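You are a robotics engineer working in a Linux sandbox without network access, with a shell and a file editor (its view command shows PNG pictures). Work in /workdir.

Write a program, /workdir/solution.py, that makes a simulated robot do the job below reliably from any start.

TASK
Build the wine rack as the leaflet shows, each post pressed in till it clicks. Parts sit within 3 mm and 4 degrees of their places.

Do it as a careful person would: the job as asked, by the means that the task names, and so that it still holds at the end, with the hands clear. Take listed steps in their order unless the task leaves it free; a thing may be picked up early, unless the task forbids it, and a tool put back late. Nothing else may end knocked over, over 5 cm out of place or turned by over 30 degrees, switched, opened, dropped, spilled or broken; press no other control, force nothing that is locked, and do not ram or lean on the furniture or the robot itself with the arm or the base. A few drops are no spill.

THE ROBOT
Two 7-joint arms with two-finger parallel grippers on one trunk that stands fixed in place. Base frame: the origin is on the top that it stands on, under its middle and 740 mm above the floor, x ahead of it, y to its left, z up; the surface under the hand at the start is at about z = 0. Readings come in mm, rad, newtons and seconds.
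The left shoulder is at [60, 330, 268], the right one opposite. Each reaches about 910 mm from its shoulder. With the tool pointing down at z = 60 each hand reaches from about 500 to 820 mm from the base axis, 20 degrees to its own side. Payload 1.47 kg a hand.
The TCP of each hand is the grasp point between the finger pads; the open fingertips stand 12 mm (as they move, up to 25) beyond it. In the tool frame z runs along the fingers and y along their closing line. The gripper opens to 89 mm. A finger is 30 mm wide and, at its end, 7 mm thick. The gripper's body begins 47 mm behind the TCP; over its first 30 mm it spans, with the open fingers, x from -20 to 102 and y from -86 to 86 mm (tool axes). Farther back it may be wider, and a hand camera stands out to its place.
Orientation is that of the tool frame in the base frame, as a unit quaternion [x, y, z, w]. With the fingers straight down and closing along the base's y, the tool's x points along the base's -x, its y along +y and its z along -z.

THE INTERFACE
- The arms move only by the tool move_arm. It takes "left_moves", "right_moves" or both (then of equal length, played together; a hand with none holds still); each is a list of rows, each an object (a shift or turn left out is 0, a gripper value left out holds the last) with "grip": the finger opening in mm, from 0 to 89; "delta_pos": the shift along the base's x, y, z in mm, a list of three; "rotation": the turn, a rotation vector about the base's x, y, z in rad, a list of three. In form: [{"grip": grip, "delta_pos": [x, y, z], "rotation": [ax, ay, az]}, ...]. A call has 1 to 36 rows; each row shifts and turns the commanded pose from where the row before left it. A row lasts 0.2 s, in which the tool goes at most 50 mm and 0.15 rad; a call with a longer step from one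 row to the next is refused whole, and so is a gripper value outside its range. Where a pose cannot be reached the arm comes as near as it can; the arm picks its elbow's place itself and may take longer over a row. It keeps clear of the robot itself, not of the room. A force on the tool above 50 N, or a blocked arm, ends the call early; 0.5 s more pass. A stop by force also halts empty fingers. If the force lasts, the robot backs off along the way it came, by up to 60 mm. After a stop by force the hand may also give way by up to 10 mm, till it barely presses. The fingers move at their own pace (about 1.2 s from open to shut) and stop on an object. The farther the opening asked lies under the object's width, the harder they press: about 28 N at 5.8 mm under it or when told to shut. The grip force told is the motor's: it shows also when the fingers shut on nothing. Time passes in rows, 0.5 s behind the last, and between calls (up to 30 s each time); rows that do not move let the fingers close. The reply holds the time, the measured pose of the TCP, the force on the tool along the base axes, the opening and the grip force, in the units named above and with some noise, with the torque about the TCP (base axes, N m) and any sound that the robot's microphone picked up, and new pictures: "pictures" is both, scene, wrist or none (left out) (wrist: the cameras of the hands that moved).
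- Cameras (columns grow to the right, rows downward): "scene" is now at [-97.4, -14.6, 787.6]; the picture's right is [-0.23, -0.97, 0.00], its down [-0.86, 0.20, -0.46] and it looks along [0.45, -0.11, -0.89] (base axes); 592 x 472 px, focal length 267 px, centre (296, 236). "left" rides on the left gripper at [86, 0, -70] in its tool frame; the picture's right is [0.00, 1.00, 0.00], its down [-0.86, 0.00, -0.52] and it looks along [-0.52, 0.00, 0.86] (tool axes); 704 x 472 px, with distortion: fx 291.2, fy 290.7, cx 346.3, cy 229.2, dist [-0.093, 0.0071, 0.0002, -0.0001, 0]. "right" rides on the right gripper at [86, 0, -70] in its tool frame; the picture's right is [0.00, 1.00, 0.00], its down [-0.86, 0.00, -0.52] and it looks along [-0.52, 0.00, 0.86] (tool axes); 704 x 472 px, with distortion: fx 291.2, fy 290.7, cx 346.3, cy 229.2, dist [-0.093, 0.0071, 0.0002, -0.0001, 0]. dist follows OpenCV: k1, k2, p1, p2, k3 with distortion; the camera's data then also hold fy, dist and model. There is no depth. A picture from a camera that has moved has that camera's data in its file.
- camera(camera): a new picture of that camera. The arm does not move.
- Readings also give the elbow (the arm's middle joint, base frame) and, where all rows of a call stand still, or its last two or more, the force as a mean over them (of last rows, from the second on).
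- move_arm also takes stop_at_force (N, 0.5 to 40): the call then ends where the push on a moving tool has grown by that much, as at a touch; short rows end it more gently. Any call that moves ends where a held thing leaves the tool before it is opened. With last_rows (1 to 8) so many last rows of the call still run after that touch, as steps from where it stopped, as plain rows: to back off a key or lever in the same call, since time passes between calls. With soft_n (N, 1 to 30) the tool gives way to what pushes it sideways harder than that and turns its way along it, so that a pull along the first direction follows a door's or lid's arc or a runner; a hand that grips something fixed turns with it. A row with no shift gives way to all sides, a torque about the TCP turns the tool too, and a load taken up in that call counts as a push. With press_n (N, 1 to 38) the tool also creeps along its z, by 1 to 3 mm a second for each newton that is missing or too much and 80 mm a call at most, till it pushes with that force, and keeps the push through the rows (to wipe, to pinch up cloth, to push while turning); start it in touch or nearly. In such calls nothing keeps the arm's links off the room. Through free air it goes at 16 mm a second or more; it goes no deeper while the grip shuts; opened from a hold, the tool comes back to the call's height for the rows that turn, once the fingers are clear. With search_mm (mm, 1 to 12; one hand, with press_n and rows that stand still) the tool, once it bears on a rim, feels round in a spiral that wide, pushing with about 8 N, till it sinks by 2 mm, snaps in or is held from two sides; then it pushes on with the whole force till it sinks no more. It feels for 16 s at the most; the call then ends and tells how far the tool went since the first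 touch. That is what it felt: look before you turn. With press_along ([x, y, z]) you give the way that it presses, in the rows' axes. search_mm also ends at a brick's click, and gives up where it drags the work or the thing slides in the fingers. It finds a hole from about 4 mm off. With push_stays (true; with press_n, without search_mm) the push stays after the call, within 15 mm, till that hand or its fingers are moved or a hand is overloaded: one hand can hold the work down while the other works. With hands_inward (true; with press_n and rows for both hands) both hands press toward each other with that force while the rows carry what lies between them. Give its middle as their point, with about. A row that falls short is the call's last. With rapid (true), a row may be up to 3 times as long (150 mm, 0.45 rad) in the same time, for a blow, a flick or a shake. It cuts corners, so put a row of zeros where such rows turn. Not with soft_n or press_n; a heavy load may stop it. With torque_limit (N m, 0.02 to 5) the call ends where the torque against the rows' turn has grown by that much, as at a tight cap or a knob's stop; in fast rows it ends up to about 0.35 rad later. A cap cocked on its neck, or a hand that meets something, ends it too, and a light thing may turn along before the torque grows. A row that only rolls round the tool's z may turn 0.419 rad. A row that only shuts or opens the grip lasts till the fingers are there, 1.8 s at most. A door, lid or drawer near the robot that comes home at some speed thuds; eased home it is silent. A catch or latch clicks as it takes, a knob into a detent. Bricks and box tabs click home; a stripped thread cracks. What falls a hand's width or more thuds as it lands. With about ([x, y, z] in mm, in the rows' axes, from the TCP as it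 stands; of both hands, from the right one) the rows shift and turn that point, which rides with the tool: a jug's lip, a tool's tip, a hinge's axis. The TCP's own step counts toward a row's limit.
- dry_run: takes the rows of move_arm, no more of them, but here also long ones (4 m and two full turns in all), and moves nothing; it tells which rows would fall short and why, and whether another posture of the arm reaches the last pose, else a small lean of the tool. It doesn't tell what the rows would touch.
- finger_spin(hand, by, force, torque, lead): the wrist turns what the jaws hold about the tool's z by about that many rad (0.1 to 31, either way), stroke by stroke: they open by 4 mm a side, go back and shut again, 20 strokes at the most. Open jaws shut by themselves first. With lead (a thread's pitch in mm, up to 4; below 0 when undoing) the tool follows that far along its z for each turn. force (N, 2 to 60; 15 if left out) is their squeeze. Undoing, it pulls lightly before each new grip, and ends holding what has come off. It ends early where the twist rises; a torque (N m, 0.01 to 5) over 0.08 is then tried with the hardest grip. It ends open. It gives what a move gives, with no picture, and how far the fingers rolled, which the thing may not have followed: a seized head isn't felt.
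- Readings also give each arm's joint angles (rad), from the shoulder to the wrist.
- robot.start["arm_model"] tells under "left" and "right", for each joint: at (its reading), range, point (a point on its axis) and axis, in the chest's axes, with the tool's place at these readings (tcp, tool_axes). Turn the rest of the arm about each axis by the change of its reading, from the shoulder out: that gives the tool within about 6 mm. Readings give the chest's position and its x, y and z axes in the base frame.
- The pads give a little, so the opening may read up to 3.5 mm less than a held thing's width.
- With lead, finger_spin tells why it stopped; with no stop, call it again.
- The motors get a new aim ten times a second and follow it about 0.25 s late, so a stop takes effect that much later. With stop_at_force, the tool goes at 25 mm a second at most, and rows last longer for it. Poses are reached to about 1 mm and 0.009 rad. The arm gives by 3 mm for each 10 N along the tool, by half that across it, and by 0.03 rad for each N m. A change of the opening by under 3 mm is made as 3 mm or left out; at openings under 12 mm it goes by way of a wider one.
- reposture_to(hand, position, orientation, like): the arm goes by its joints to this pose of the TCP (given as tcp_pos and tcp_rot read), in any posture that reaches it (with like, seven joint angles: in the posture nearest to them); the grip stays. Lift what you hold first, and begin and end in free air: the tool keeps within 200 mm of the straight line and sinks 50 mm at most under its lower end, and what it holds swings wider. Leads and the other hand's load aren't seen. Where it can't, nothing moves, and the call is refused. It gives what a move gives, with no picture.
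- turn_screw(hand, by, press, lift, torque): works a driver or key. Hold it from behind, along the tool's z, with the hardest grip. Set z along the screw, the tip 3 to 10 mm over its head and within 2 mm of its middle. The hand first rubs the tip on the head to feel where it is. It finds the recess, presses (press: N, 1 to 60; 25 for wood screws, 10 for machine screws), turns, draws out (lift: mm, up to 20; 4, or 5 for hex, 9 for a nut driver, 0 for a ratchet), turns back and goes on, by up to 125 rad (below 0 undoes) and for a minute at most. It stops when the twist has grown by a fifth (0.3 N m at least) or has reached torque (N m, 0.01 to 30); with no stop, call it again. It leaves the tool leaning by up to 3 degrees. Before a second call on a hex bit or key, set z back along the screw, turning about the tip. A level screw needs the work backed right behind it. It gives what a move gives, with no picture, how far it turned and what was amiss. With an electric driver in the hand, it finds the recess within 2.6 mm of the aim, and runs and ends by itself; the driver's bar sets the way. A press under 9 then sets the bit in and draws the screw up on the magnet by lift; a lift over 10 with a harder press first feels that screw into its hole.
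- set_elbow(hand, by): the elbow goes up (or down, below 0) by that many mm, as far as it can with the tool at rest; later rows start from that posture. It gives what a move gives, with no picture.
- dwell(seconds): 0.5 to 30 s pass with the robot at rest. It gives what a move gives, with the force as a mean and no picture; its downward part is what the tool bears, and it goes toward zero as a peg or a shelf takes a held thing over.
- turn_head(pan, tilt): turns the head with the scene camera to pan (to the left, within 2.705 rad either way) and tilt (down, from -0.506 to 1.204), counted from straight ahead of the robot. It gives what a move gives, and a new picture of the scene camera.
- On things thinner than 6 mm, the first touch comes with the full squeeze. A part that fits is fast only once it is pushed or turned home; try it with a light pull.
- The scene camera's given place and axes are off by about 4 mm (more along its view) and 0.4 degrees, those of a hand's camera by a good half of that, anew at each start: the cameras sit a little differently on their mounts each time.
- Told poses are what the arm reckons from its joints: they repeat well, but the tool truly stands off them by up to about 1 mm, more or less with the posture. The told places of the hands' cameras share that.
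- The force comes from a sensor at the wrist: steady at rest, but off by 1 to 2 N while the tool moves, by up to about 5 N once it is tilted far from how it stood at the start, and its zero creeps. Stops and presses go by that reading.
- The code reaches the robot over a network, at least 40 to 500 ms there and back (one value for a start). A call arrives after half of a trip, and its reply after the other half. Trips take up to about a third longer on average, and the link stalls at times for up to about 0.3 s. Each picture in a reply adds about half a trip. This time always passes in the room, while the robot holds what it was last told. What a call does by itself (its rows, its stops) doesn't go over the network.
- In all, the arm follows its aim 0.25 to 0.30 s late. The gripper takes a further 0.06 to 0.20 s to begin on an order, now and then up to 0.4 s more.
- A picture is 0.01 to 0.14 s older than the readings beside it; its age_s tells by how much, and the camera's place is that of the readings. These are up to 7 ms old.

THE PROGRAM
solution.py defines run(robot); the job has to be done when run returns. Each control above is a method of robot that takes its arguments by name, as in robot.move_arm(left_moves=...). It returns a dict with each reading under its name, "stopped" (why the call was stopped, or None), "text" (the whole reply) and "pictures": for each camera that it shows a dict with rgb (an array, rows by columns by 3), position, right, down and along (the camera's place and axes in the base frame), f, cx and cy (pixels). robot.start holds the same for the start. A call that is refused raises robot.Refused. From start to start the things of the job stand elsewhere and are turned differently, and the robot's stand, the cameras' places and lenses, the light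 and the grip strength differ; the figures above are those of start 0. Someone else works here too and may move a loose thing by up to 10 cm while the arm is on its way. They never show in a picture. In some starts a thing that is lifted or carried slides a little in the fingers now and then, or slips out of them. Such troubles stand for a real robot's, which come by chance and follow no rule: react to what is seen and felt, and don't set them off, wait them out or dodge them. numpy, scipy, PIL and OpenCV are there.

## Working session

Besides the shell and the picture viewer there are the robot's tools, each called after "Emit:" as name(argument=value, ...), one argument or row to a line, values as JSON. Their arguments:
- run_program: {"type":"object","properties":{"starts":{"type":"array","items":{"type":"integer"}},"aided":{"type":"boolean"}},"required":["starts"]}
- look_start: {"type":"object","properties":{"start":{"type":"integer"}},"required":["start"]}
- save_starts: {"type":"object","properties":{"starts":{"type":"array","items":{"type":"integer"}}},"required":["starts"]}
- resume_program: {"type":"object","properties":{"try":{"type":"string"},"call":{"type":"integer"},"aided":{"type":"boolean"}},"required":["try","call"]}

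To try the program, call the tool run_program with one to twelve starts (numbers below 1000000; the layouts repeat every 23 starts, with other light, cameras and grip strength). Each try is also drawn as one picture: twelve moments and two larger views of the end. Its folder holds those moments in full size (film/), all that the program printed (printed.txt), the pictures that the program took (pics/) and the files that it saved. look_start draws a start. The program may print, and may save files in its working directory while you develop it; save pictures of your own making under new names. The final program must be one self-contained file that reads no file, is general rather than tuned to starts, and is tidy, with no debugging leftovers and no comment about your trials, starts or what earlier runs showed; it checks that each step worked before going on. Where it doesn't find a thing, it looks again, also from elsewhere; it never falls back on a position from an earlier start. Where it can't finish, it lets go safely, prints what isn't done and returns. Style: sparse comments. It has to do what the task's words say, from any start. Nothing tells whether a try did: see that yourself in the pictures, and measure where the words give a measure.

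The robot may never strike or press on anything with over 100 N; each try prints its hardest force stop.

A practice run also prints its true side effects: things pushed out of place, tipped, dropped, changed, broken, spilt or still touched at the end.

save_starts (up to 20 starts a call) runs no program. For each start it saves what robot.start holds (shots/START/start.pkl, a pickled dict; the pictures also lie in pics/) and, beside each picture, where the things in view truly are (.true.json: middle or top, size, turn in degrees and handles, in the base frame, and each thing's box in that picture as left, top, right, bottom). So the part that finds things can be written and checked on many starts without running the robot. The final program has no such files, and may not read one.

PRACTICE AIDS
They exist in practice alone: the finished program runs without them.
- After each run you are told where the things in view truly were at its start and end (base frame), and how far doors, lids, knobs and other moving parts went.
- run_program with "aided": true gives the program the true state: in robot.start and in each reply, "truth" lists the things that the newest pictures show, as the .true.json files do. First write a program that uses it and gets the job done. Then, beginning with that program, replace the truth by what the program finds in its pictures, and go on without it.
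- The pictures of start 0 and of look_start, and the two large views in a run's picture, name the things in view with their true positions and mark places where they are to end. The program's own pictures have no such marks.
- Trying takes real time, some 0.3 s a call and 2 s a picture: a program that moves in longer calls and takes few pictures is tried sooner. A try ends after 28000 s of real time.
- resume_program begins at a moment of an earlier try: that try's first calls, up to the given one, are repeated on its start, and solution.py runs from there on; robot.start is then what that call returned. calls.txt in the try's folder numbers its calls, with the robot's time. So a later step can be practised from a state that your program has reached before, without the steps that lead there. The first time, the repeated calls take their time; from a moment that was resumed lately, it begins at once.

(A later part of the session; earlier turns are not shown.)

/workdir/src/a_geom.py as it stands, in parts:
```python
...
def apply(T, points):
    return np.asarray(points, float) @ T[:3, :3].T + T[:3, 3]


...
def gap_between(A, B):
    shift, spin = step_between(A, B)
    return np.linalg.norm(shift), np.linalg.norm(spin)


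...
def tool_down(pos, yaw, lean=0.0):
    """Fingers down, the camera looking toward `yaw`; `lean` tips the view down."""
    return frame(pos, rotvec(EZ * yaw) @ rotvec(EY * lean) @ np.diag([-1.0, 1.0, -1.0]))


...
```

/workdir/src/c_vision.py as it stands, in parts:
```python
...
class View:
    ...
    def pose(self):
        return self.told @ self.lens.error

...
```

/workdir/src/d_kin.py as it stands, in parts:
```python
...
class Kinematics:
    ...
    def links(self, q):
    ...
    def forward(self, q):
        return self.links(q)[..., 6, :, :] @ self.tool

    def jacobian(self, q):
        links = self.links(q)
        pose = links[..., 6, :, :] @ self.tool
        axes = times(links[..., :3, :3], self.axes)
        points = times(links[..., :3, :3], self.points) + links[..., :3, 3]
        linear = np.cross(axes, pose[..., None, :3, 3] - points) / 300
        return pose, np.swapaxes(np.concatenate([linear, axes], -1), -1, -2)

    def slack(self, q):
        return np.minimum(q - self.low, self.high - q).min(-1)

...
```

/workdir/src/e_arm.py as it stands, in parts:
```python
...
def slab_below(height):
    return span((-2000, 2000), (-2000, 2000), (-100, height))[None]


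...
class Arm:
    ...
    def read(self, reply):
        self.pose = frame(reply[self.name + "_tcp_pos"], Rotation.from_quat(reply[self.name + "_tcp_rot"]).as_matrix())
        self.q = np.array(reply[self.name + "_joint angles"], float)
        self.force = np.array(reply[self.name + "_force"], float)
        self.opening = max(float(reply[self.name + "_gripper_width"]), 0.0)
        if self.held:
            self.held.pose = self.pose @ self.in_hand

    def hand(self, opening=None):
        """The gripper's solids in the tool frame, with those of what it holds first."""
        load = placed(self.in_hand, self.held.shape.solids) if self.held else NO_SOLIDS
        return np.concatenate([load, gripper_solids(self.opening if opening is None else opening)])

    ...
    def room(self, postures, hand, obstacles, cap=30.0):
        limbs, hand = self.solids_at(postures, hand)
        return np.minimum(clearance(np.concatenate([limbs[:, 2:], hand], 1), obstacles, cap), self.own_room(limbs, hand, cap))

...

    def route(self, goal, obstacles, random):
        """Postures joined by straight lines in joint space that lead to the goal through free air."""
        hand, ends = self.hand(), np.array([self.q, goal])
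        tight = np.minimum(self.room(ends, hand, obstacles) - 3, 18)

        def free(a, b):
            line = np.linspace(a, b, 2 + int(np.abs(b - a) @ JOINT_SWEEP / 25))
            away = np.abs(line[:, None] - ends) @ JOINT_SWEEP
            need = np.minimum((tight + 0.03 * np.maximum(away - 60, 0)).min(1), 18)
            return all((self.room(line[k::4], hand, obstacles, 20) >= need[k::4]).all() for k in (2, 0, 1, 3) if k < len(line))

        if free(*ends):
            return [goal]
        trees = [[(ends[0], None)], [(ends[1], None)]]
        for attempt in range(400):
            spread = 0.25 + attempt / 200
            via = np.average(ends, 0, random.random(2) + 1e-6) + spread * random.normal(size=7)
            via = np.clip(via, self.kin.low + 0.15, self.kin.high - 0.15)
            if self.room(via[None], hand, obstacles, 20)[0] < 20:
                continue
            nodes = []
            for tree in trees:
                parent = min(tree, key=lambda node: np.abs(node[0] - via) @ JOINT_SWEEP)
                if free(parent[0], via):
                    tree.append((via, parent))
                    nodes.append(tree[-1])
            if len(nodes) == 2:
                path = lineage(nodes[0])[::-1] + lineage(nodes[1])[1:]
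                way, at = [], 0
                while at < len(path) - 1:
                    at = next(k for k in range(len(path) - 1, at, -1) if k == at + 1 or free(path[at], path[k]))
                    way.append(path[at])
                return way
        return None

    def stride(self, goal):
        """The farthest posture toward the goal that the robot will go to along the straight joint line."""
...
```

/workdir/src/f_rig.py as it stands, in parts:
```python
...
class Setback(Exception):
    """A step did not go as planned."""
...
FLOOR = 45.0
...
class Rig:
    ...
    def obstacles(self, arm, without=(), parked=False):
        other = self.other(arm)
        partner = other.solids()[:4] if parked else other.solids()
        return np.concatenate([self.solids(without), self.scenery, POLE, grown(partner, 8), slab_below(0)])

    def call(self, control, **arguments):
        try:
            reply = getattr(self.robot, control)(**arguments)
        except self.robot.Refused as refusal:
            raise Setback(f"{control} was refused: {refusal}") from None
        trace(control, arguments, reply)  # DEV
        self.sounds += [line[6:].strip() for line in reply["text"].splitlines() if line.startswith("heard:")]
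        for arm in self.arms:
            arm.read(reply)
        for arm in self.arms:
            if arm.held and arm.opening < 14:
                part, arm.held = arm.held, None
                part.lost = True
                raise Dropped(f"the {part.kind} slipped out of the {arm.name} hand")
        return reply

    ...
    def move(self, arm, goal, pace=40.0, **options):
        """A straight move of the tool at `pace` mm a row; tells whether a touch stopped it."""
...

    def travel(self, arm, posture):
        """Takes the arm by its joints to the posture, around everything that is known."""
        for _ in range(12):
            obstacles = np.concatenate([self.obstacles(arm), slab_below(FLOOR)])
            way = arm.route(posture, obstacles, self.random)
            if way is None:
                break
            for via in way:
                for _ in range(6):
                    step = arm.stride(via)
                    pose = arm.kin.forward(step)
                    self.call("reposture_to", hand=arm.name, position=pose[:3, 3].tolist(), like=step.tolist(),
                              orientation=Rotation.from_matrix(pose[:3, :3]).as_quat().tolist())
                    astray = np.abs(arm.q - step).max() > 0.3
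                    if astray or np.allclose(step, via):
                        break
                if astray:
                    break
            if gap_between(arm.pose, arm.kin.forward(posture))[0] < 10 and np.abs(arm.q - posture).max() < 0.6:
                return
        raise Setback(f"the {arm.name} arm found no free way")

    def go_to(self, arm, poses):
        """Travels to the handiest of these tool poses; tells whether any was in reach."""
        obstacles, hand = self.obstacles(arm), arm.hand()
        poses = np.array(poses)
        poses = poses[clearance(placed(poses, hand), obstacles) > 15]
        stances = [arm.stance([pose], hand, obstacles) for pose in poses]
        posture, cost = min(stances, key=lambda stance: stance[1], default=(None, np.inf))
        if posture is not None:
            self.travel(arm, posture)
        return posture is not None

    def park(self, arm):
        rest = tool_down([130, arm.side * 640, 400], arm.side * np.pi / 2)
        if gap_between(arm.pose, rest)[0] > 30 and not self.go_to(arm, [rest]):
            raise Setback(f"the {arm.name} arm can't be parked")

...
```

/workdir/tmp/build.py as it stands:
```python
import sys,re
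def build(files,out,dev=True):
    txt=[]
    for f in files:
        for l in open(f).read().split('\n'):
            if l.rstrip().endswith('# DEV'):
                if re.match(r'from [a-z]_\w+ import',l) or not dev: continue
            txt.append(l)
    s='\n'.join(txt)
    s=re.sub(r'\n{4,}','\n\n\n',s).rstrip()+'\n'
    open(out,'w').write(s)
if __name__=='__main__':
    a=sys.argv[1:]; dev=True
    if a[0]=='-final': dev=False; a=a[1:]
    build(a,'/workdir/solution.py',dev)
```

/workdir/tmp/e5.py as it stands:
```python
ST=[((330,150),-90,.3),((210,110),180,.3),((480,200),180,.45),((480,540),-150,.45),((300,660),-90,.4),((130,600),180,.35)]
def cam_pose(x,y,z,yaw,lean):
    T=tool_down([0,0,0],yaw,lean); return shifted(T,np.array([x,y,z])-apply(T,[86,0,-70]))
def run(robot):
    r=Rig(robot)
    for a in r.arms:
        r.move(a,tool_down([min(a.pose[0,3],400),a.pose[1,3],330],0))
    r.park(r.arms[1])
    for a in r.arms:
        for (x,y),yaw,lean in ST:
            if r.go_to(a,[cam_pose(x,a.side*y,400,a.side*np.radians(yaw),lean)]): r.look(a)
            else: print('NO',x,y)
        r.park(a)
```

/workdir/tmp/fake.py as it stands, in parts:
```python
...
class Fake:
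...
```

```bash
cd /workdir/tmp && cat > t2.py <<'EOF'
from fake import *
exec(open('e5.py').read())
f=Fake(21)
old=f.reposture_to
def rp(**k):
    print(k['hand'],np.round(k['position']),np.round(k['like'],2)); return old(**k)
f.reposture_to=rp
Rig.look=lambda s,a:print('look')
run(f)
EOF
python t2.py; python - <<'EOF'
import json
print(open('/workdir/runs/008_start21/pics/'+sorted(__import__('os').listdir('/workdir/runs/008_start21/pics'))[-2]).read()[:100])
EOF
ls /workdir/runs/008_start21
```

```text
right [ 115. -678.  385.] [-0.99 -0.46 -0.29  2.01 -0.17  1.54 -0.47]
right [ 130. -640.  400.] [-0.46 -0.65 -0.56  2.   -0.33  1.7  -2.54]
left [362.  41. 317.] [ 0.68 -0.11  0.14  1.89 -0.09  1.48  0.04]
left [330.  89. 308.] [ 0.84 -0.21  0.02  2.02 -0.19  1.56  2.45]
look
left [249. 215. 651.] [ 1.21 -1.14 -0.08  1.95 -0.46  1.4   1.97]
left [149. 110. 308.] [ 1.62 -0.93 -0.08  2.55 -0.36  1.52  1.59]
look
left [433. 200. 300.] [ 0.44 -0.6  -0.02  2.52 -0.26  0.82  0.56]
look
NO 480 540
left [239. 386. 227.] [ 0.13 -0.97 -0.16  2.75 -0.29  1.52  0.91]
left [300. 608. 302.] [-0.76 -0.6   0.05  2.47 -0.32  1.03  0.99]
look
left [ 73. 600. 305.] [-1.17 -0.81 -0.46  2.45  0.02  1.41 -1.51]
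look
left [130. 640. 400.] [-0.46 -0.65 -0.56  2.   -0.33  1.71 -2.54]
right [ 320. -465.  451.] [-0.28 -0.82 -0.2   2.15  0.04  1.47 -0.39]
right [ 391. -287.  383.] [ 0.28 -0.52 -0.09  2.09 -0.07  1.52  1.03]
right [330. -89. 308.] [ 0.84 -0.21  0.02  2.02 -0.19  1.56  2.45]
look
right [ 147. -130.  249.] [ 1.5  -1.1  -0.01  2.8  -0.32  1.37  1.27]
right [ 149. -110.  308.] [ 1.62 -0.93 -0.08  2.55 -0.36  1.52  1.59]
look
right [ 433. -200.  300.] [ 0.44 -0.6  -0.02  2.52 -0.26  0.82  0.56]
look
NO 480 540
right [381. -67. 737.] [ 0.55 -0.73  0.1   2.11  0.19  0.18  0.17]
right [ 354. -579.  468.] [-0.33 -0.75 -0.24  2.21 -0.23  1.06  1.21]
right [ 300. -608.  302.] [-0.76 -0.6   0.05  2.47 -0.31  1.03  0.99]
look
right [  73. -600.  305.] [-1.17 -0.81 -0.46  2.45  0.02  1.41 -1.51]
look
right [ 130. -640.  400.] [-0.46 -0.65 -0.56  2.   -0.33  1.7  -2.54]
{"position": [331.9, 150.7, 400.0], "right": [1.0, -0.0022, -0.0034], "down": [-0.0013, -0.97, 0.242
calls.txt
film
film.png
pics
printed.txt
shots.pkl
solution.py
trace.txt
```

```bash
cd /workdir && cat > tmp/e6.py <<'EOF'
def run(robot):
    r=Rig(robot); L,R=r.arms
    for a in r.arms:
        r.move(a,tool_down([min(a.pose[0,3],400),a.pose[1,3],330],0))
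    r.park(R); r.park(L)
    rng=np.random.default_rng(int(abs(robot.start['left_tcp_pos'][0])))
    def rep(q):
        T=L.kin.forward(q); q0=L.q; t=robot_clock[0]
        try:
            rp=r.call("reposture_to", hand='left', position=T[:3, 3].tolist(), like=q.tolist(),orientation=Rotation.from_matrix(T[:3, :3]).as_quat().tolist()); robot_clock[0]=rp['clock']
            d=np.abs(L.q-q).max()
            print('ok ' if d<.2 else 'BAD',q0,q,L.q if d>.2 else '',np.round(T[:3,3]),'z',T[:3,2],'dt %.1f'%(rp['clock']-t))
        except Setback as e: print('REF',q0,q,np.round(T[:3,3]),'z',T[:3,2])
    robot_clock=[0]
    home=np.array([0.84,-0.21,0.02,2.02,-0.19,1.56,0.45])
    r.travel(L,home+[0,0,0,0,0,0,2.])
    rep(np.array([1.21,-1.14,-0.08,1.95,-0.46,1.4,1.97]))
    for i in range(45):
        while 1:
            q=home*[0,1,1,1,1,1,0]+rng.normal(size=7)*[.7,.6,.5,.5,.6,.5,1.]
            if L.kin.slack(q)<.15: continue
            q=L.stride(q)
            if L.room(np.linspace(L.q,q,20)[3:],L.hand(),r.obstacles(L)).min()>20 or rng.random()<.001: break
        rep(q)
EOF
python tmp/build.py src/{a_geom,b_shapes,c_vision,d_kin,e_arm,f_rig,z_dev}.py tmp/e6.py
```

```text
(no output)
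```

Emit:
run_program(
  starts=[21,3],
)

```text
start 21: the program ran to its end; ended at 143 s after 55 calls; force stops 0; side effects: none; picture: runs/009_start21/film.png
truly, at the start (base frame, mm): wine rack base middle [390.0, -133.0, 18.0], turned 66.0 degrees; neck rail middle [350.0, 55.0, 18.0], turned 0.0 degrees; bottle rail middle [515.0, -453.0, 18.0], turned 94.0 degrees; neck rail middle [126.0, 64.0, 18.0], turned 80.0 degrees; bottle rail middle [285.0, -415.0, 18.0], turned -15.0 degrees; neck rail middle [358.0, 171.0, 18.0], turned 1.0 degrees; bottle rail middle [327.0, -660.0, 18.0], turned 9.0 degrees; top bar middle [368.0, 110.0, 16.0], turned 77.0 degrees; top bar middle [342.0, -575.0, 20.0], turned -90.0 degrees; rack post middle [245.0, 235.0, 51.0], turned -90.0 degrees; rack post middle [310.0, 235.0, 51.0], turned -90.0 degrees; rack post middle [245.0, -515.0, 51.0], turned -90.0 degrees; rack post middle [310.0, -515.0, 51.0], turned -90.0 degrees; rack post middle [375.0, 235.0, 51.0], turned -90.0 degrees; rack post middle [440.0, 235.0, 51.0], turned -90.0 degrees; rack post middle [375.0, -515.0, 51.0], turned -90.0 degrees
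truly, at the end (base frame, mm): wine rack base middle [390.0, -133.0, 18.0], turned 66.0 degrees; neck rail middle [350.0, 55.0, 18.0], turned 0.0 degrees; bottle rail middle [515.0, -453.0, 18.0], turned 94.0 degrees; neck rail middle [126.0, 64.0, 18.0], turned 80.0 degrees; bottle rail middle [285.0, -415.0, 18.0], turned -15.0 degrees; neck rail middle [358.0, 171.0, 18.0], turned 1.0 degrees; bottle rail middle [327.0, -660.0, 18.0], turned 9.0 degrees; top bar middle [368.0, 110.0, 16.0], turned 77.0 degrees; top bar middle [342.0, -575.0, 20.0], turned -90.0 degrees; rack post middle [245.0, 235.0, 51.0], turned -90.0 degrees; rack post middle [310.0, 235.0, 51.0], turned -90.0 degrees; rack post middle [245.0, -515.0, 51.0], turned -90.0 degrees; rack post middle [310.0, -515.0, 51.0], turned -90.0 degrees; rack post middle [375.0, 235.0, 51.0], turned -90.0 degrees; rack post middle [440.0, 235.0, 51.0], turned -90.0 degrees; rack post middle [375.0, -515.0, 51.0], turned -90.0 degrees
 0.37]  [281. 689. 239.] z [-0.28 -0.09 -0.96] dt 1.6
BAD [-0.35  0.04 -0.58  1.95 -0.15  1.41  0.37] [ 0.05 -1.23  0.31  2.48 -0.89  1.83  0.05] [-0.3  -0.77  0.44  2.24  2.29 -1.54 -2.95] [187. 451. 496.] z [ 0.08  0.91 -0.41] dt 4.7
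ok  [-0.3  -0.77  0.44  2.24  2.29 -1.54 -2.95] [-0.45 -0.72  0.39  2.08  0.3  -0.66 -1.11]  [363. 279. 885.] z [0.67 0.1  0.74] dt 3.1
ok  [-0.48 -0.72  0.4   2.08  0.29 -0.66 -1.08] [ 0.28  0.09 -0.24  1.68 -0.54  0.35 -0.45]  [740. 304. 504.] z [ 0.87  0.15 -0.46] dt 2.7
ok  [ 0.11  0.09 -0.06  1.67 -0.58  0.36 -0.42] [-0.83 -0.38  0.42  1.54  0.45  1.49 -0.52]  [495. 362. 577.] z [ 0.5  -0.11 -0.86] dt 2.8
ok  [-0.76 -0.37  0.39  1.53  0.42  1.48 -0.5 ] [-0.8  -0.53  0.18  1.38 -0.37  1.38  0.2 ]  [308. 567. 754.] z [ 0.35  0.77 -0.54] dt 1.9
ok  [-0.78 -0.52  0.17  1.38 -0.38  1.38  0.21] [ 0.1  -0.41  0.    2.31 -0.25  1.58 -2.03]  [339. 362. 271.] z [-0.29  0.28 -0.92] dt 3.3
ok  [ 0.1  -0.41  0.    2.31 -0.24  1.58 -2.03] [-0.08 -0.28  0.34  1.86 -0.2   2.14  0.42]  [305. 307. 395.] z [-0.48  0.37 -0.79] dt 3.6
ok  [-0.08 -0.28  0.34  1.86 -0.2   2.14  0.43] [ 0.33 -0.74 -0.45  1.77 -0.89  1.46 -0.48]  [336. 630. 600.] z [ 0.38  0.59 -0.71] dt 1.8
ok  [ 0.29 -0.72 -0.45  1.76 -0.85  1.45 -0.5 ] [-0.72 -0.04 -0.34  2.06 -0.27  1.63 -0.1 ]  [165. 653. 237.] z [-0.45 -0.29 -0.84] dt 2.1
ok  [-0.67 -0.04 -0.39  2.06 -0.27  1.63 -0.09] [-0.99 -0.35  0.33  2.44  0.45  2.04 -0.5 ]  [233. 325. 267.] z [-0.42 -0.76 -0.5 ] dt 1.6
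ok  [-0.93 -0.35  0.28  2.44  0.45  2.04 -0.48] [-0.06 -0.08  1.05  1.98  0.22  1.88 -0.35]  [175.  51. 273.] z [-0.47  0.43 -0.77] dt 1.8
ok  [-0.14 -0.09  1.13  1.98  0.23  1.88 -0.36] [ 1.06  0.3   0.02  1.08 -0.83  0.9   1.37]  [ 481. -221.  620.] z [ 0.84 -0.35 -0.4 ] dt 2.8
ok  [ 1.04  0.3   0.04  1.08 -0.84  0.9   1.37] [ 0.69 -0.01 -0.26  1.5  -0.26  1.26  0.07]  [581. 148. 471.] z [ 0.44  0.06 -0.9 ] dt 2.5
BAD [ 0.55 -0.01 -0.11  1.5  -0.26  1.26  0.07] [-0.53 -0.87 -0.07  1.94  0.51  1.1  -0.97] [-1.13 -0.31  0.07  1.2  -2.24 -1.47  2.  ] [357. 438. 679.] z [ 0.9   0.03 -0.44] dt 4.4
ok  [-1.13 -0.31  0.07  1.2  -2.24 -1.47  2.  ] [-0.56 -0.4   0.32  1.27 -1.51  0.4   0.77]  [420. 366. 995.] z [0.62 0.5  0.61] dt 2.9
ok  [-0.56 -0.4   0.32  1.26 -1.51  0.4   0.77] [-0.51 -0.07 -0.1   1.6  -1.06  0.79  0.96]  [490. 763. 604.] z [ 0.24  0.92 -0.32] dt 2.1
ok  [-0.64 -0.07  0.03  1.6  -1.04  0.78  0.95] [-0.87 -0.22 -0.06  2.18 -0.32  1.16  1.03]  [260. 701. 268.] z [-0.2   0.19 -0.96] dt 2.5

start 3: the program ran to its end; ended at 133 s after 53 calls; force stops 0; side effects: none; picture: runs/009_start3/film.png
truly, at the start (base frame, mm): wine rack base middle [261.0, 117.0, 18.0], turned -10.0 degrees; neck rail middle [335.0, 274.0, 18.0], turned 0.0 degrees; bottle rail middle [373.0, -117.0, 18.0], turned -34.0 degrees; neck rail middle [384.0, 321.0, 18.0], turned -2.0 degrees; bottle rail middle [517.0, -203.0, 18.0], turned -92.0 degrees; neck rail middle [310.0, 378.0, 18.0], turned 2.0 degrees; bottle rail middle [291.0, -249.0, 18.0], turned 8.0 degrees; top bar middle [183.0, 528.0, 16.0], turned 110.0 degrees; top bar middle [429.0, -439.0, 11.0], turned 105.0 degrees; rack post middle [245.0, 435.0, 51.0], turned -90.0 degrees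; rack post middle [310.0, 435.0, 51.0], turned -90.0 degrees; rack post middle [245.0, -315.0, 51.0], turned -90.0 degrees; rack post middle [310.0, -315.0, 51.0], turned -90.0 degrees; rack post middle [375.0, 435.0, 51.0], turned -90.0 degrees; rack post middle [440.0, 435.0, 51.0], turned -90.0 degrees; rack post middle [375.0, -315.0, 51.0], turned -90.0 degrees
truly, at the end (base frame, mm): wine rack base middle [261.0, 117.0, 18.0], turned -10.0 degrees; neck rail middle [335.0, 274.0, 18.0], turned 0.0 degrees; bottle rail middle [373.0, -117.0, 18.0], turned -34.0 degrees; neck rail middle [384.0, 321.0, 18.0], turned -2.0 degrees; bottle rail middle [517.0, -203.0, 18.0], turned -92.0 degrees; neck rail middle [310.0, 378.0, 18.0], turned 2.0 degrees; bottle rail middle [291.0, -249.0, 18.0], turned 8.0 degrees; top bar middle [183.0, 528.0, 16.0], turned 110.0 degrees; top bar middle [429.0, -439.0, 11.0], turned 105.0 degrees; rack post middle [245.0, 435.0, 51.0], turned -90.0 degrees; rack post middle [310.0, 435.0, 51.0], turned -90.0 degrees; rack post middle [245.0, -315.0, 51.0], turned -90.0 degrees; rack post middle [310.0, -315.0, 51.0], turned -90.0 degrees; rack post middle [375.0, 435.0, 51.0], turned -90.0 degrees; rack post middle [440.0, 435.0, 51.0], turned -90.0 degrees; rack post middle [375.0, -315.0, 51.0], turned -90.0 degrees
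.86 -0.04 -0.51] dt 2.2
ok  [-0.13 -1.12 -0.42  1.47  0.1   1.82  0.58] [ 1.4  -1.37 -0.61  1.82  0.92  2.49 -0.26]  [ 30. 465. 583.] z [-0.86 -0.23 -0.46] dt 3.5
ok  [ 1.39 -1.36 -0.61  1.81  0.92  2.5  -0.27] [ 0.84 -0.62 -0.41  2.02  0.38  2.14 -0.3 ]  [188. 199. 444.] z [-0.62 -0.23 -0.75] dt 1.7
BAD [ 0.86 -0.62 -0.42  2.02  0.38  2.14 -0.29] [ 0.94 -1.19 -0.33  1.78  0.09  1.68 -0.69] [-0.04 -0.84 -0.39  1.71  0.72  2.02 -1.35] [210. 309. 640.] z [ 0.31 -0.74 -0.6 ] dt 2.9
REF [-0.04 -0.84 -0.39  1.71  0.72  2.02 -1.35] [ 0.41 -1.21 -1.02  1.75  0.58  1.03 -1.54] [237. 726. 671.] z [ 0.91 -0.3   0.29]
ok  [-0.04 -0.84 -0.39  1.71  0.72  2.02 -1.35] [-0.49 -0.47 -0.19  2.2   0.19  1.56 -0.53]  [325. 483. 325.] z [ 0.04 -0.3  -0.95] dt 2.8
ok  [-0.46 -0.48 -0.21  2.2   0.18  1.56 -0.53] [ 0.01 -0.43 -0.6   1.88  0.14  1.01  0.79]  [459. 612. 500.] z [ 0.65  0.04 -0.76] dt 2.5
BAD [-0.02 -0.42 -0.58  1.88  0.15  1.01  0.77] [ 0.19 -0.9  -0.2   1.92  0.31  0.98 -0.03] [-0.27 -0.85 -0.09  1.89  0.73  1.15 -0.3 ] [372. 328. 707.] z [ 0.86 -0.37 -0.35] dt 2.9
ok  [-0.27 -0.85 -0.09  1.89  0.73  1.15 -0.3 ] [ 0.16 -1.41  0.06  2.77  0.16  1.64  0.03]  [199. 265. 282.] z [ 0.12 -0.13 -0.98] dt 2.7
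ok  [ 0.16 -1.41  0.06  2.77  0.16  1.64  0.02] [ 0.5  -1.49 -0.22  2.23 -0.01  2.37  0.04]  [ 49. 372. 402.] z [-0.07 -0.2  -0.98] dt 1.7
ok  [ 0.48 -1.49 -0.22  2.23 -0.02  2.37  0.02] [-0.36 -0.26 -0.44  1.44  0.09  1.98  0.8 ]  [297. 572. 511.] z [ 0.1  -0.17 -0.98] dt 2.3
ok  [-0.36 -0.26 -0.44  1.44  0.09  1.99  0.8 ] [-1.06 -0.58 -0.36  1.57 -0.17  1.26 -0.48]  [ 23. 725. 671.] z [ 0.12  0.74 -0.67] dt 2.4
ok  [-1.03 -0.58 -0.38  1.57 -0.18  1.27 -0.47] [-0.96  0.    0.38  2.29 -1.11  1.55 -0.16]  [234. 706. 259.] z [-0.72  0.6  -0.35] dt 2.7
ok  [-0.81 -0.    0.22  2.29 -1.11  1.55 -0.17] [-0.69 -0.34 -0.22  2.19 -1.42  1.43 -0.35]  [121. 795. 458.] z [-0.69  0.68 -0.25] dt 2.2
ok  [-0.69 -0.34 -0.21  2.19 -1.42  1.43 -0.34] [-0.03 -0.37 -0.02  2.5  -0.7   1.21 -0.12]  [380. 478. 228.] z [-0.11  0.6  -0.8 ] dt 1.7
ok  [-0.04 -0.36 -0.01  2.5  -0.7   1.21 -0.11] [ 0.49 -0.63  0.2   2.69 -0.99  1.55  1.17]  [356. 357. 309.] z [ 0.35  0.85 -0.39] dt 3.2
BAD [ 0.46 -0.64  0.23  2.69 -0.98  1.53  1.16] [-0.26 -1.18 -0.04  2.    0.96  2.   -1.22] [ 0.46 -0.69 -0.    1.58 -2.58 -1.54  2.28] [136. 145. 595.] z [ 0.26 -0.72 -0.64] dt 4.3
REF [ 0.46 -0.69 -0.    1.58 -2.58 -1.54  2.28] [ 0.39 -0.34 -0.14  1.77 -1.85 -0.51  1.51] [470.  54. 663.] z [ 0.73 -0.68  0.  ]
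```

```bash
cd /workdir && cat runs/009_*/printed.txt | cut -c1-3 | sort | uniq -c; grep -h -v "^ok" runs/009_*/printed.txt
```

```text
     15 BAD
      2 REF
     75 ok 
BAD [ 0.81 -0.21  0.05  2.02 -0.19  1.56  2.44] [ 1.21 -1.14 -0.08  1.95 -0.46  1.4   1.97] [ 1.71 -0.63 -0.1   1.35  2.35 -1.64 -0.95] [249. 216. 653.] z [ 0.65 -0.52 -0.55] dt 26.9
BAD [ 0.36 -0.09  0.18  1.79  0.52  0.61 -0.43] [ 0.6  -0.94  0.13  2.13 -0.43  1.08  1.18] [ 1.32 -0.4  -0.07  1.53  2.25 -1.43 -1.61] [332. 165. 606.] z [ 0.84 -0.13 -0.52] dt 3.9
BAD [ 1.32 -0.4  -0.07  1.53  2.25 -1.43 -1.61] [ 0.63 -0.14 -0.21  1.96  1.03 -0.48 -1.18] [ 0.3  -0.21 -0.23  1.81 -2.11  0.06  1.89] [641. 248. 595.] z [ 1.   -0.02 -0.  ] dt 6.5
BAD [ 0.42 -0.06  0.27  1.68 -0.52  2.06 -0.98] [-0.45 -1.23  0.14  1.56 -0.42  2.16 -1.12] [ 0.94 -0.69  0.58  1.32 -0.81  2.95  0.13] [ 12. 366. 630.] z [ 0.32  0.61 -0.73] dt 2.2
BAD [-0.35  0.04 -0.58  1.95 -0.15  1.41  0.37] [ 0.05 -1.23  0.31  2.48 -0.89  1.83  0.05] [-0.3  -0.77  0.44  2.24  2.29 -1.54 -2.95] [187. 451. 496.] z [ 0.08  0.91 -0.41] dt 4.7
BAD [ 0.55 -0.01 -0.11  1.5  -0.26  1.26  0.07] [-0.53 -0.87 -0.07  1.94  0.51  1.1  -0.97] [-1.13 -0.31  0.07  1.2  -2.24 -1.47  2.  ] [357. 438. 679.] z [ 0.9   0.03 -0.44] dt 4.4
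BAD [ 0.79 -0.21  0.06  2.02 -0.18  1.56  2.44] [ 1.21 -1.14 -0.08  1.95 -0.46  1.4   1.97] [ 1.71 -0.64 -0.1   1.35  2.35 -1.63 -0.95] [249. 216. 653.] z [ 0.65 -0.52 -0.55] dt 21.4
BAD [ 1.71 -0.64 -0.1   1.35  2.35 -1.63 -0.95] [ 1.21 -0.34 -0.11  1.57  1.23 -0.51 -0.65] [ 0.12 -0.4   0.51  1.41  2.21 -0.14 -1.22] [413.  60. 860.] z [ 0.77 -0.48  0.43] dt 2.6
BAD [ 0.41 -0.14  0.4   1.44  0.45  0.93 -0.73] [ 0.51 -1.2  -0.23  1.61  0.43  2.01 -1.59] [-0.89 -0.65 -0.53  1.42  1.08  2.85 -2.52] [ 61. 300. 656.] z [ 0.31 -0.72 -0.63] dt 4.2
BAD [ 0.72 -0.93  0.24  2.17 -0.32  2.28  0.55] [ 0.35 -1.31 -0.48  1.91  0.45  1.59 -0.12] [ 0.07 -1.14 -0.56  1.88  0.68  1.75 -0.32] [172. 383. 658.] z [ 0.56 -0.77 -0.3 ] dt 2.0
BAD [-0.2  -0.16 -0.06  1.48  0.26  1.62  1.  ] [ 0.04 -1.2  -0.22  1.7   0.75  1.48 -1.51] [-1.42 -0.69 -0.47  1.65  1.97  2.59 -1.72] [106. 272. 787.] z [ 0.71 -0.69 -0.13] dt 4.0
BAD [-0.7  -0.51  0.99  1.38  0.13  1.7   0.1 ] [-0.63 -1.37 -0.66  2.15  0.49  2.19  0.41] [-1.34 -0.86 -0.6   2.05  0.5   2.58 -0.35] [ 52. 358. 495.] z [ 0.65 -0.57 -0.51] dt 2.7
BAD [ 0.86 -0.62 -0.42  2.02  0.38  2.14 -0.29] [ 0.94 -1.19 -0.33  1.78  0.09  1.68 -0.69] [-0.04 -0.84 -0.39  1.71  0.72  2.02 -1.35] [210. 309. 640.] z [ 0.31 -0.74 -0.6 ] dt 2.9
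REF [-0.04 -0.84 -0.39  1.71  0.72  2.02 -1.35] [ 0.41 -1.21 -1.02  1.75  0.58  1.03 -1.54] [237. 726. 671.] z [ 0.91 -0.3   0.29]
BAD [-0.02 -0.42 -0.58  1.88  0.15  1.01  0.77] [ 0.19 -0.9  -0.2   1.92  0.31  0.98 -0.03] [-0.27 -0.85 -0.09  1.89  0.73  1.15 -0.3 ] [372. 328. 707.] z [ 0.86 -0.37 -0.35] dt 2.9
BAD [ 0.46 -0.64  0.23  2.69 -0.98  1.53  1.16] [-0.26 -1.18 -0.04  2.    0.96  2.   -1.22] [ 0.46 -0.69 -0.    1.58 -2.58 -1.54  2.28] [136. 145. 595.] z [ 0.26 -0.72 -0.64] dt 4.3
REF [ 0.46 -0.69 -0.    1.58 -2.58 -1.54  2.28] [ 0.39 -0.34 -0.14  1.77 -1.85 -0.51  1.51] [470.  54. 663.] z [ 0.73 -0.68  0.  ]
```

```bash
cd /workdir/tmp && cat > t3.py <<'EOF'
from fake import *
import glob,re
f=Fake(21); r=Rig(f); L=r.arms[0]; K=L.kin
rows=[]
for p in glob.glob('../runs/009_*/printed.txt'):
    for l in open(p):
        a=[np.array(x.split(),float) for x in re.findall(r'\[([^\]]*)\]',l)]
        q=a[1]; Ls=K.links(q); w=apply(Ls[4],K.points[4])-K.shoulder; e=apply(Ls[3],K.points[3])-K.shoulder
        T=K.forward(q); J=K.jacobian(q)[1]
        rows.append((np.degrees(np.arctan2(np.hypot(*w[:2]),w[2])),l[:3],np.round(w),np.round(e),np.round(T[:3,3]-K.shoulder),q,round(np.linalg.svd(J)[1][-1],2)))
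rows.sort(key=lambda x:x[0])
for x in rows[:48]: print('%.0f'%x[0],*x[1:])
print([x for x in rows[48:] if x[1]!='ok '])
EOF
python t3.py
```

```text
1 ok  [  7.   2. 598.] [-51. 114. 270.] [206.  -0. 763.] [ 1.14 -0.61 -0.02  1.2   1.46 -0.46 -1.05] 0.06
7 BAD [-56.   2. 450.] [-243.  -62.  160.] [  75. -184.  328.] [-0.26 -1.18 -0.04  2.    0.96  2.   -1.22] 0.5
7 BAD [ 12.  58. 461.] [-82. 230. 170.] [ 189. -114.  385.] [ 1.21 -1.14 -0.08  1.95 -0.46  1.4   1.97] 0.42
7 BAD [ 12.  58. 461.] [-82. 230. 170.] [ 189. -114.  385.] [ 1.21 -1.14 -0.08  1.95 -0.46  1.4   1.97] 0.42
8 ok  [-85.   3. 602.] [-141.   47.  258.] [  50. -196.  506.] [ 0.35 -0.7   0.08  1.12  0.54  1.86 -0.56] 0.24
9 ok  [ 35. -21. 246.] [-278.   42.   99.] [138. -65.  13.] [ 0.16 -1.41  0.06  2.77  0.16  1.64  0.03] 0.47
10 BAD [ 48.  61. 461.] [-166.  -93.  229.] [297. 110. 410.] [-0.53 -0.87 -0.07  1.94  0.51  1.1  -0.97] 0.4
10 ok  [ 89. -26. 546.] [-116.   46.  270.] [ 321. -119.  482.] [ 0.37 -0.61 -0.02  1.5   0.03  1.23 -0.33] 0.31
10 ok  [ 90.  65. 606.] [-56.   4. 292.] [336. 144. 599.] [-0.1  -0.36 -0.18  1.04 -0.06  1.21 -1.24] 0.19
11 BAD [ 64.  69. 462.] [-192.   48.  222.] [311.  -1. 441.] [ 0.19 -0.9  -0.2   1.92  0.31  0.98 -0.03] 0.39
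12 ok  [116.  24. 561.] [-65. -81. 279.] [247. 234. 487.] [-0.8  -0.53  0.18  1.38 -0.37  1.38  0.2 ] 0.28
13 BAD [ 39. -87. 412.] [-174.  111.  215.] [ 272. -166.  334.] [ 0.6  -0.94  0.13  2.13 -0.43  1.08  1.18] 0.43
17 ok  [169. -26. 563.] [-49. -50. 289.] [361.  32. 726.] [-0.56 -0.4   0.32  1.27 -1.51  0.4   0.77] 0.23
18 ok  [   7. -129.  392.] [-165.  122.  216.] [ 81. -30. 165.] [ 0.7  -0.93  0.25  2.17 -0.31  2.27  0.53] 0.59
19 BAD [  32. -101.  314.] [-260.   -3.  145.] [126. 123. 227.] [ 0.05 -1.23  0.31  2.48 -0.89  1.83  0.05] 0.51
19 ok  [-70. 160. 513.] [-75. -95. 272.] [-37. 394. 407.] [-1.06 -0.58 -0.36  1.57 -0.17  1.26 -0.48] 0.32
19 ok  [-100.   69.  346.] [-283.   79.   46.] [-44. 266. 189.] [ 0.25 -1.59 -0.12  2.35 -1.17  2.23 -0.74] 0.52
21 ok  [-62. 126. 372.] [-247.  148.   75.] [-12.  42. 133.] [ 0.5  -1.49 -0.22  2.23 -0.01  2.37  0.04] 0.64
21 BAD [-158.   94.  484.] [-254.   22.  154.] [ 49. -57. 518.] [ 0.04 -1.2  -0.22  1.7   0.75  1.48 -1.51] 0.38
22 ok  [119. 145. 467.] [-146.   74.  248.] [278. 298. 334.] [ 0.33 -0.74 -0.45  1.77 -0.89  1.46 -0.48] 0.39
22 BAD [ 26. 186. 465.] [-136.  215.  155.] [149. -22. 372.] [ 0.94 -1.19 -0.33  1.78  0.09  1.68 -0.69] 0.4
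23 ok  [194.   7. 460.] [-98. -54. 276.] [412.  83. 345.] [-0.42 -0.56  0.18  1.79 -0.02  1.1   0.8 ] 0.37
23 BAD [-124.  173.  490.] [-216.  135.  154.] [  2. -28. 388.] [ 0.51 -1.2  -0.23  1.61  0.43  2.01 -1.59] 0.4
23 ok  [152. -95. 414.] [-138.   31.  262.] [ 238. -204.  196.] [ 0.27 -0.67  0.13  2.01  0.36  1.6   0.32] 0.45
25 BAD [-176. -146.  493.] [-230. -119.  147.] [-49.  37. 364.] [-0.45 -1.23  0.14  1.56 -0.42  2.16 -1.12] 0.4
26 ok  [226.  -8. 470.] [-73. -27. 287.] [ 340. -131.  273.] [-0.25 -0.44  0.16  1.68  0.61  1.73 -1.79] 0.39
27 ok  [247.  33. 487.] [-27. -62. 290.] [434.  34. 308.] [-0.83 -0.38  0.42  1.54  0.45  1.49 -0.52] 0.32
28 BAD [ 128. -215.  480.] [-12.  47. 294.] [ 355. -266.  592.] [ 1.21 -0.34 -0.11  1.57  1.23 -0.51 -0.65] 0.1
28 ok  [-229.  128.  492.] [-245.   -8.  169.] [ 19. 152. 424.] [-0.12 -1.13 -0.41  1.48  0.09  1.81  0.59] 0.33
28 ok  [193. -71. 383.] [-132.  -86.  252.] [303. -50. 616.] [-0.45 -0.72  0.39  2.08  0.3  -0.66 -1.11] 0.26
28 ok  [159. -51. 308.] [-145.  108.  236.] [ 142. -149.   70.] [ 0.6  -0.83 -0.14  2.41  0.27  1.73 -0.59] 0.54
29 ok  [233. -62. 437.] [-69.  35. 287.] [236. 125. 259.] [ 0.41 -0.44 -0.09  1.79 -0.87  2.24 -0.16] 0.48
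30 ok  [155. 232. 489.] [-35.  11. 295.] [237. 243. 245.] [-0.36 -0.26 -0.44  1.44  0.09  1.98  0.8 ] 0.31
30 BAD [-79. 226. 409.] [-246.  116.  121.] [110.  52. 390.] [ 0.35 -1.31 -0.48  1.91  0.45  1.59 -0.12] 0.43
30 ok  [189.   7. 321.] [-155.  -23.  253.] [311.  82. 106.] [-0.13 -0.73  0.05  2.33 -0.26  1.32 -0.83] 0.48
31 ok  [273. -94. 482.] [ -9.   5. 298.] [ 497. -124.  608.] [ 0.37 -0.21 -0.03  1.45  0.76  0.04 -0.99] 0.12
31 ok  [231. -22. 385.] [-72. 112. 266.] [ 128. -131.  174.] [ 0.84 -0.62 -0.41  2.02  0.38  2.14 -0.3 ] 0.5
31 ok  [ 130. -228.  432.] [-63.  28. 290.] [313. -98. 305.] [ 0.63 -0.4   0.27  1.76 -0.95  1.92 -1.5 ] 0.41
32 ok  [ 168. -186.  397.] [-93.  19. 282.] [ 288. -162.  169.] [ 0.36 -0.49  0.29  1.93 -0.23  1.65  0.61] 0.42
33 ok  [282. -17. 431.] [-41. -13. 294.] [496. 125. 404.] [-0.14 -0.32  0.14  1.71 -1.1   0.95  0.56] 0.37
33 ok  [ 92. 168. 291.] [ -52. -150.  252.] [151. 159.  39.] [-1.21 -0.74  0.08  2.42  0.28  1.7  -0.22] 0.54
34 ok  [ 173. -265.  478.] [ -65. -117.  266.] [ 340. -247.  281.] [-0.73 -0.54  0.99  1.38  0.16  1.7   0.08] 0.23
34 REF [277. -53. 417.] [-42.  25. 294.] [ 408. -275.  399.] [ 0.39 -0.34 -0.14  1.77 -1.85 -0.51  1.51] 0.11
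35 ok  [304.  81. 458.] [  2.   3. 298.] [438.  47. 240.] [-0.2  -0.17 -0.05  1.49  0.26  1.62  1.  ] 0.33
35 ok  [ 130. -218.  368.] [-76.  53. 283.] [153. -15. 210.] [ 0.72 -0.49  0.2   2.03 -0.66  2.48  1.54] 0.56
35 ok  [158. -43. 235.] [-176.   67.  231.] [307. 108.  88.] [ 0.35 -0.86 -0.05  2.64 -1.03  1.38 -0.37] 0.47
36 ok  [ 210. -252.  460.] [  1. -22. 297.] [ 329. -465.  376.] [ 0.43 -0.13  0.38  1.43  0.44  0.94 -0.72] 0.28
38 BAD [-224.  126.  329.] [-244. -138.   99.] [ -7.  30. 227.] [-0.63 -1.37 -0.66  2.15  0.49  2.19  0.41] 0.57
[(np.float64(51.68147538048705), 'BAD', array([ 335., -141.,  287.]), array([ 14.,   3., 297.]), array([582., -81., 327.]), array([ 0.63, -0.14, -0.21,  1.96,  1.03, -0.48, -1.18]), np.float64(0.1)), (np.float64(52.889695494314275), 'REF', array([-59., 400., 306.]), array([-225.,  146.,  129.]), array([182., 394., 399.]), array([ 0.41, -1.21, -1.02,  1.75,  0.58,  1.03, -1.54]), np.float64(0.36))]
```

```bash
cd /workdir && python - <<'EOF'
import re
s=open('src/e_arm.py').read()
a=s.index('        trees = [[(ends[0], None)]'); b=s.index('            nodes = []')
s=s[:a]+'''        trees = [[(ends[0], None)], [(ends[1], None)]]
        ceiling = max(self.kin.forward(ends)[:, 2, 3].max() + 60, 450)
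        for attempt in range(900):
            via = np.average(ends, 0, random.random(2) + 1e-6) + (0.08 + attempt / 600) * random.normal(size=7)
            via = np.clip(via, self.kin.low + 0.15, self.kin.high - 0.15)
            if self.kin.forward(via)[2, 3] > ceiling + attempt / 5 or self.room(via[None], hand, obstacles, 20)[0] < 20:
                continue
'''+s[b:]
open('src/e_arm.py','w').write(s)
s=open('src/f_rig.py').read()
a=s.index('    def travel('); b=s.index('    def go_to(')
s=s[:a]+'''    def swing(self, arm, via):
        """Follows one straight line in joint space; tells whether the robot kept to it."""
        while True:
            step = arm.stride(via)
            pose = arm.kin.forward(step)
            try:
                self.call("reposture_to", hand=arm.name, position=pose[:3, 3].tolist(), like=step.tolist(),
                          orientation=Rotation.from_matrix(pose[:3, :3]).as_quat().tolist())
            except self.robot.Refused:
                return False
            if np.abs(arm.q - step).max() > 0.3:
                return False
            if np.allclose(step, via):
                return True

    def travel(self, arm, posture):
        """Takes the arm by its joints to the posture, around everything that is known."""
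        obstacles = np.concatenate([self.obstacles(arm), slab_below(FLOOR)])
        for attempt in range(6):
            way = arm.route(posture, obstacles, self.random, direct=attempt in (0, 1))
            if way is None:
                break
            if all(self.swing(arm, via) for via in way):
                return
            if gap_between(arm.pose, arm.kin.forward(posture))[0] < 5 and np.abs(arm.q - posture).max() < 0.6:
                return
        raise Setback(f"the {arm.name} arm found no free way")

'''+s[b:]
s=s.replace('''        try:
            reply = getattr(self.robot, control)(**arguments)
        except self.robot.Refused as refusal:
            raise Setback(f"{control} was refused: {refusal}") from None
''','''        reply = getattr(self.robot, control)(**arguments)
''')
s=s.replace('''        rest = tool_down([130, arm.side * 640, 400], arm.side * np.pi / 2)
        if gap_between(arm.pose, rest)[0] > 30 and not self.go_to(arm, [rest]):''','''        rests = [tool_down([150, arm.side * 650, 380], yaw) for yaw in np.arange(8) * np.pi / 4]
        if gap_between(arm.pose, rests[0])[0] > 30 and not self.go_to(arm, rests):''')
open('src/f_rig.py','w').write(s)
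s=open('src/e_arm.py').read()
s=s.replace('def route(self, goal, obstacles, random):','def route(self, goal, obstacles, random, direct=True):').replace('        if free(*ends):','        if direct and free(*ends):')
s=s.replace('''if k == at + 1 or free(path[at], path[k]))''','''if k == at + 1
                              or (at or k < len(path) - 1) and free(path[at], path[k]))''')
open('src/e_arm.py','w').write(s)
EOF
sed -i 's/^ST=.*/ST=[((330,150),-90,.3),((240,110),180,.3),((470,200),180,.45),((430,540),-150,.45),((300,660),-90,.4),((130,600),180,.35)]/' tmp/e5.py; cd tmp; python t2.py; cd ..;  python tmp/build.py src/{a_geom,b_shapes,c_vision,d_kin,e_arm,f_rig,z_dev}.py tmp/e5.py
```

```text
right [ 150. -650.  380.] [-1.28 -0.47 -0.01  2.05 -0.    1.56  1.85]
left [362.  41. 317.] [ 0.68 -0.11  0.14  1.89 -0.09  1.48  0.04]
left [330.  89. 308.] [ 0.84 -0.21  0.02  2.02 -0.19  1.56  2.45]
look
left [179. 110. 308.] [ 1.7  -0.93 -0.21  2.54 -0.47  1.53  1.59]
look
left [423. 200. 300.] [ 0.43 -0.64 -0.    2.55 -0.25  0.83  0.56]
look
left [445. 363. 438.] [ 0.01 -0.85 -0.04  2.47 -0.21  0.77  0.29]
left [389. 517. 300.] [-0.47 -0.69 -0.04  2.59 -0.04  0.79  0.04]
look
left [300. 608. 302.] [-1.08 -0.64  0.31  2.48 -0.11  0.99  0.82]
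look
left [ 73. 600. 305.] [-1.17 -0.81 -0.46  2.45  0.02  1.41 -1.51]
look
left [150. 650. 380.] [-1.16 -0.48 -0.1   2.05 -0.05  1.56 -1.25]
right [ 395. -425.  350.] [-0.63 -0.39  0.36  2.04 -0.02  1.55  2.06]
right [330. -89. 308.] [ 0.02 -0.3   0.73  2.02 -0.03  1.54  2.28]
look
right [ 179. -110.  308.] [ 0.77 -1.    0.37  2.57  0.06  1.37  0.99]
look
right [ 423. -200.  300.] [ 0.43 -0.63 -0.    2.55 -0.25  0.83  0.56]
look
right [ 438. -315.  323.] [ 0.03 -0.76  0.04  2.61 -0.07  0.76  0.52]
right [ 389. -517.  300.] [-0.47 -0.69 -0.04  2.59 -0.04  0.79  0.04]
look
right [ 300. -608.  302.] [-1.08 -0.64  0.31  2.48 -0.11  0.99  0.82]
look
right [  73. -600.  305.] [-1.17 -0.81 -0.46  2.45  0.02  1.41 -1.51]
look
right [ 150. -650.  380.] [-1.16 -0.48 -0.1   2.05 -0.04  1.56 -1.25]
```

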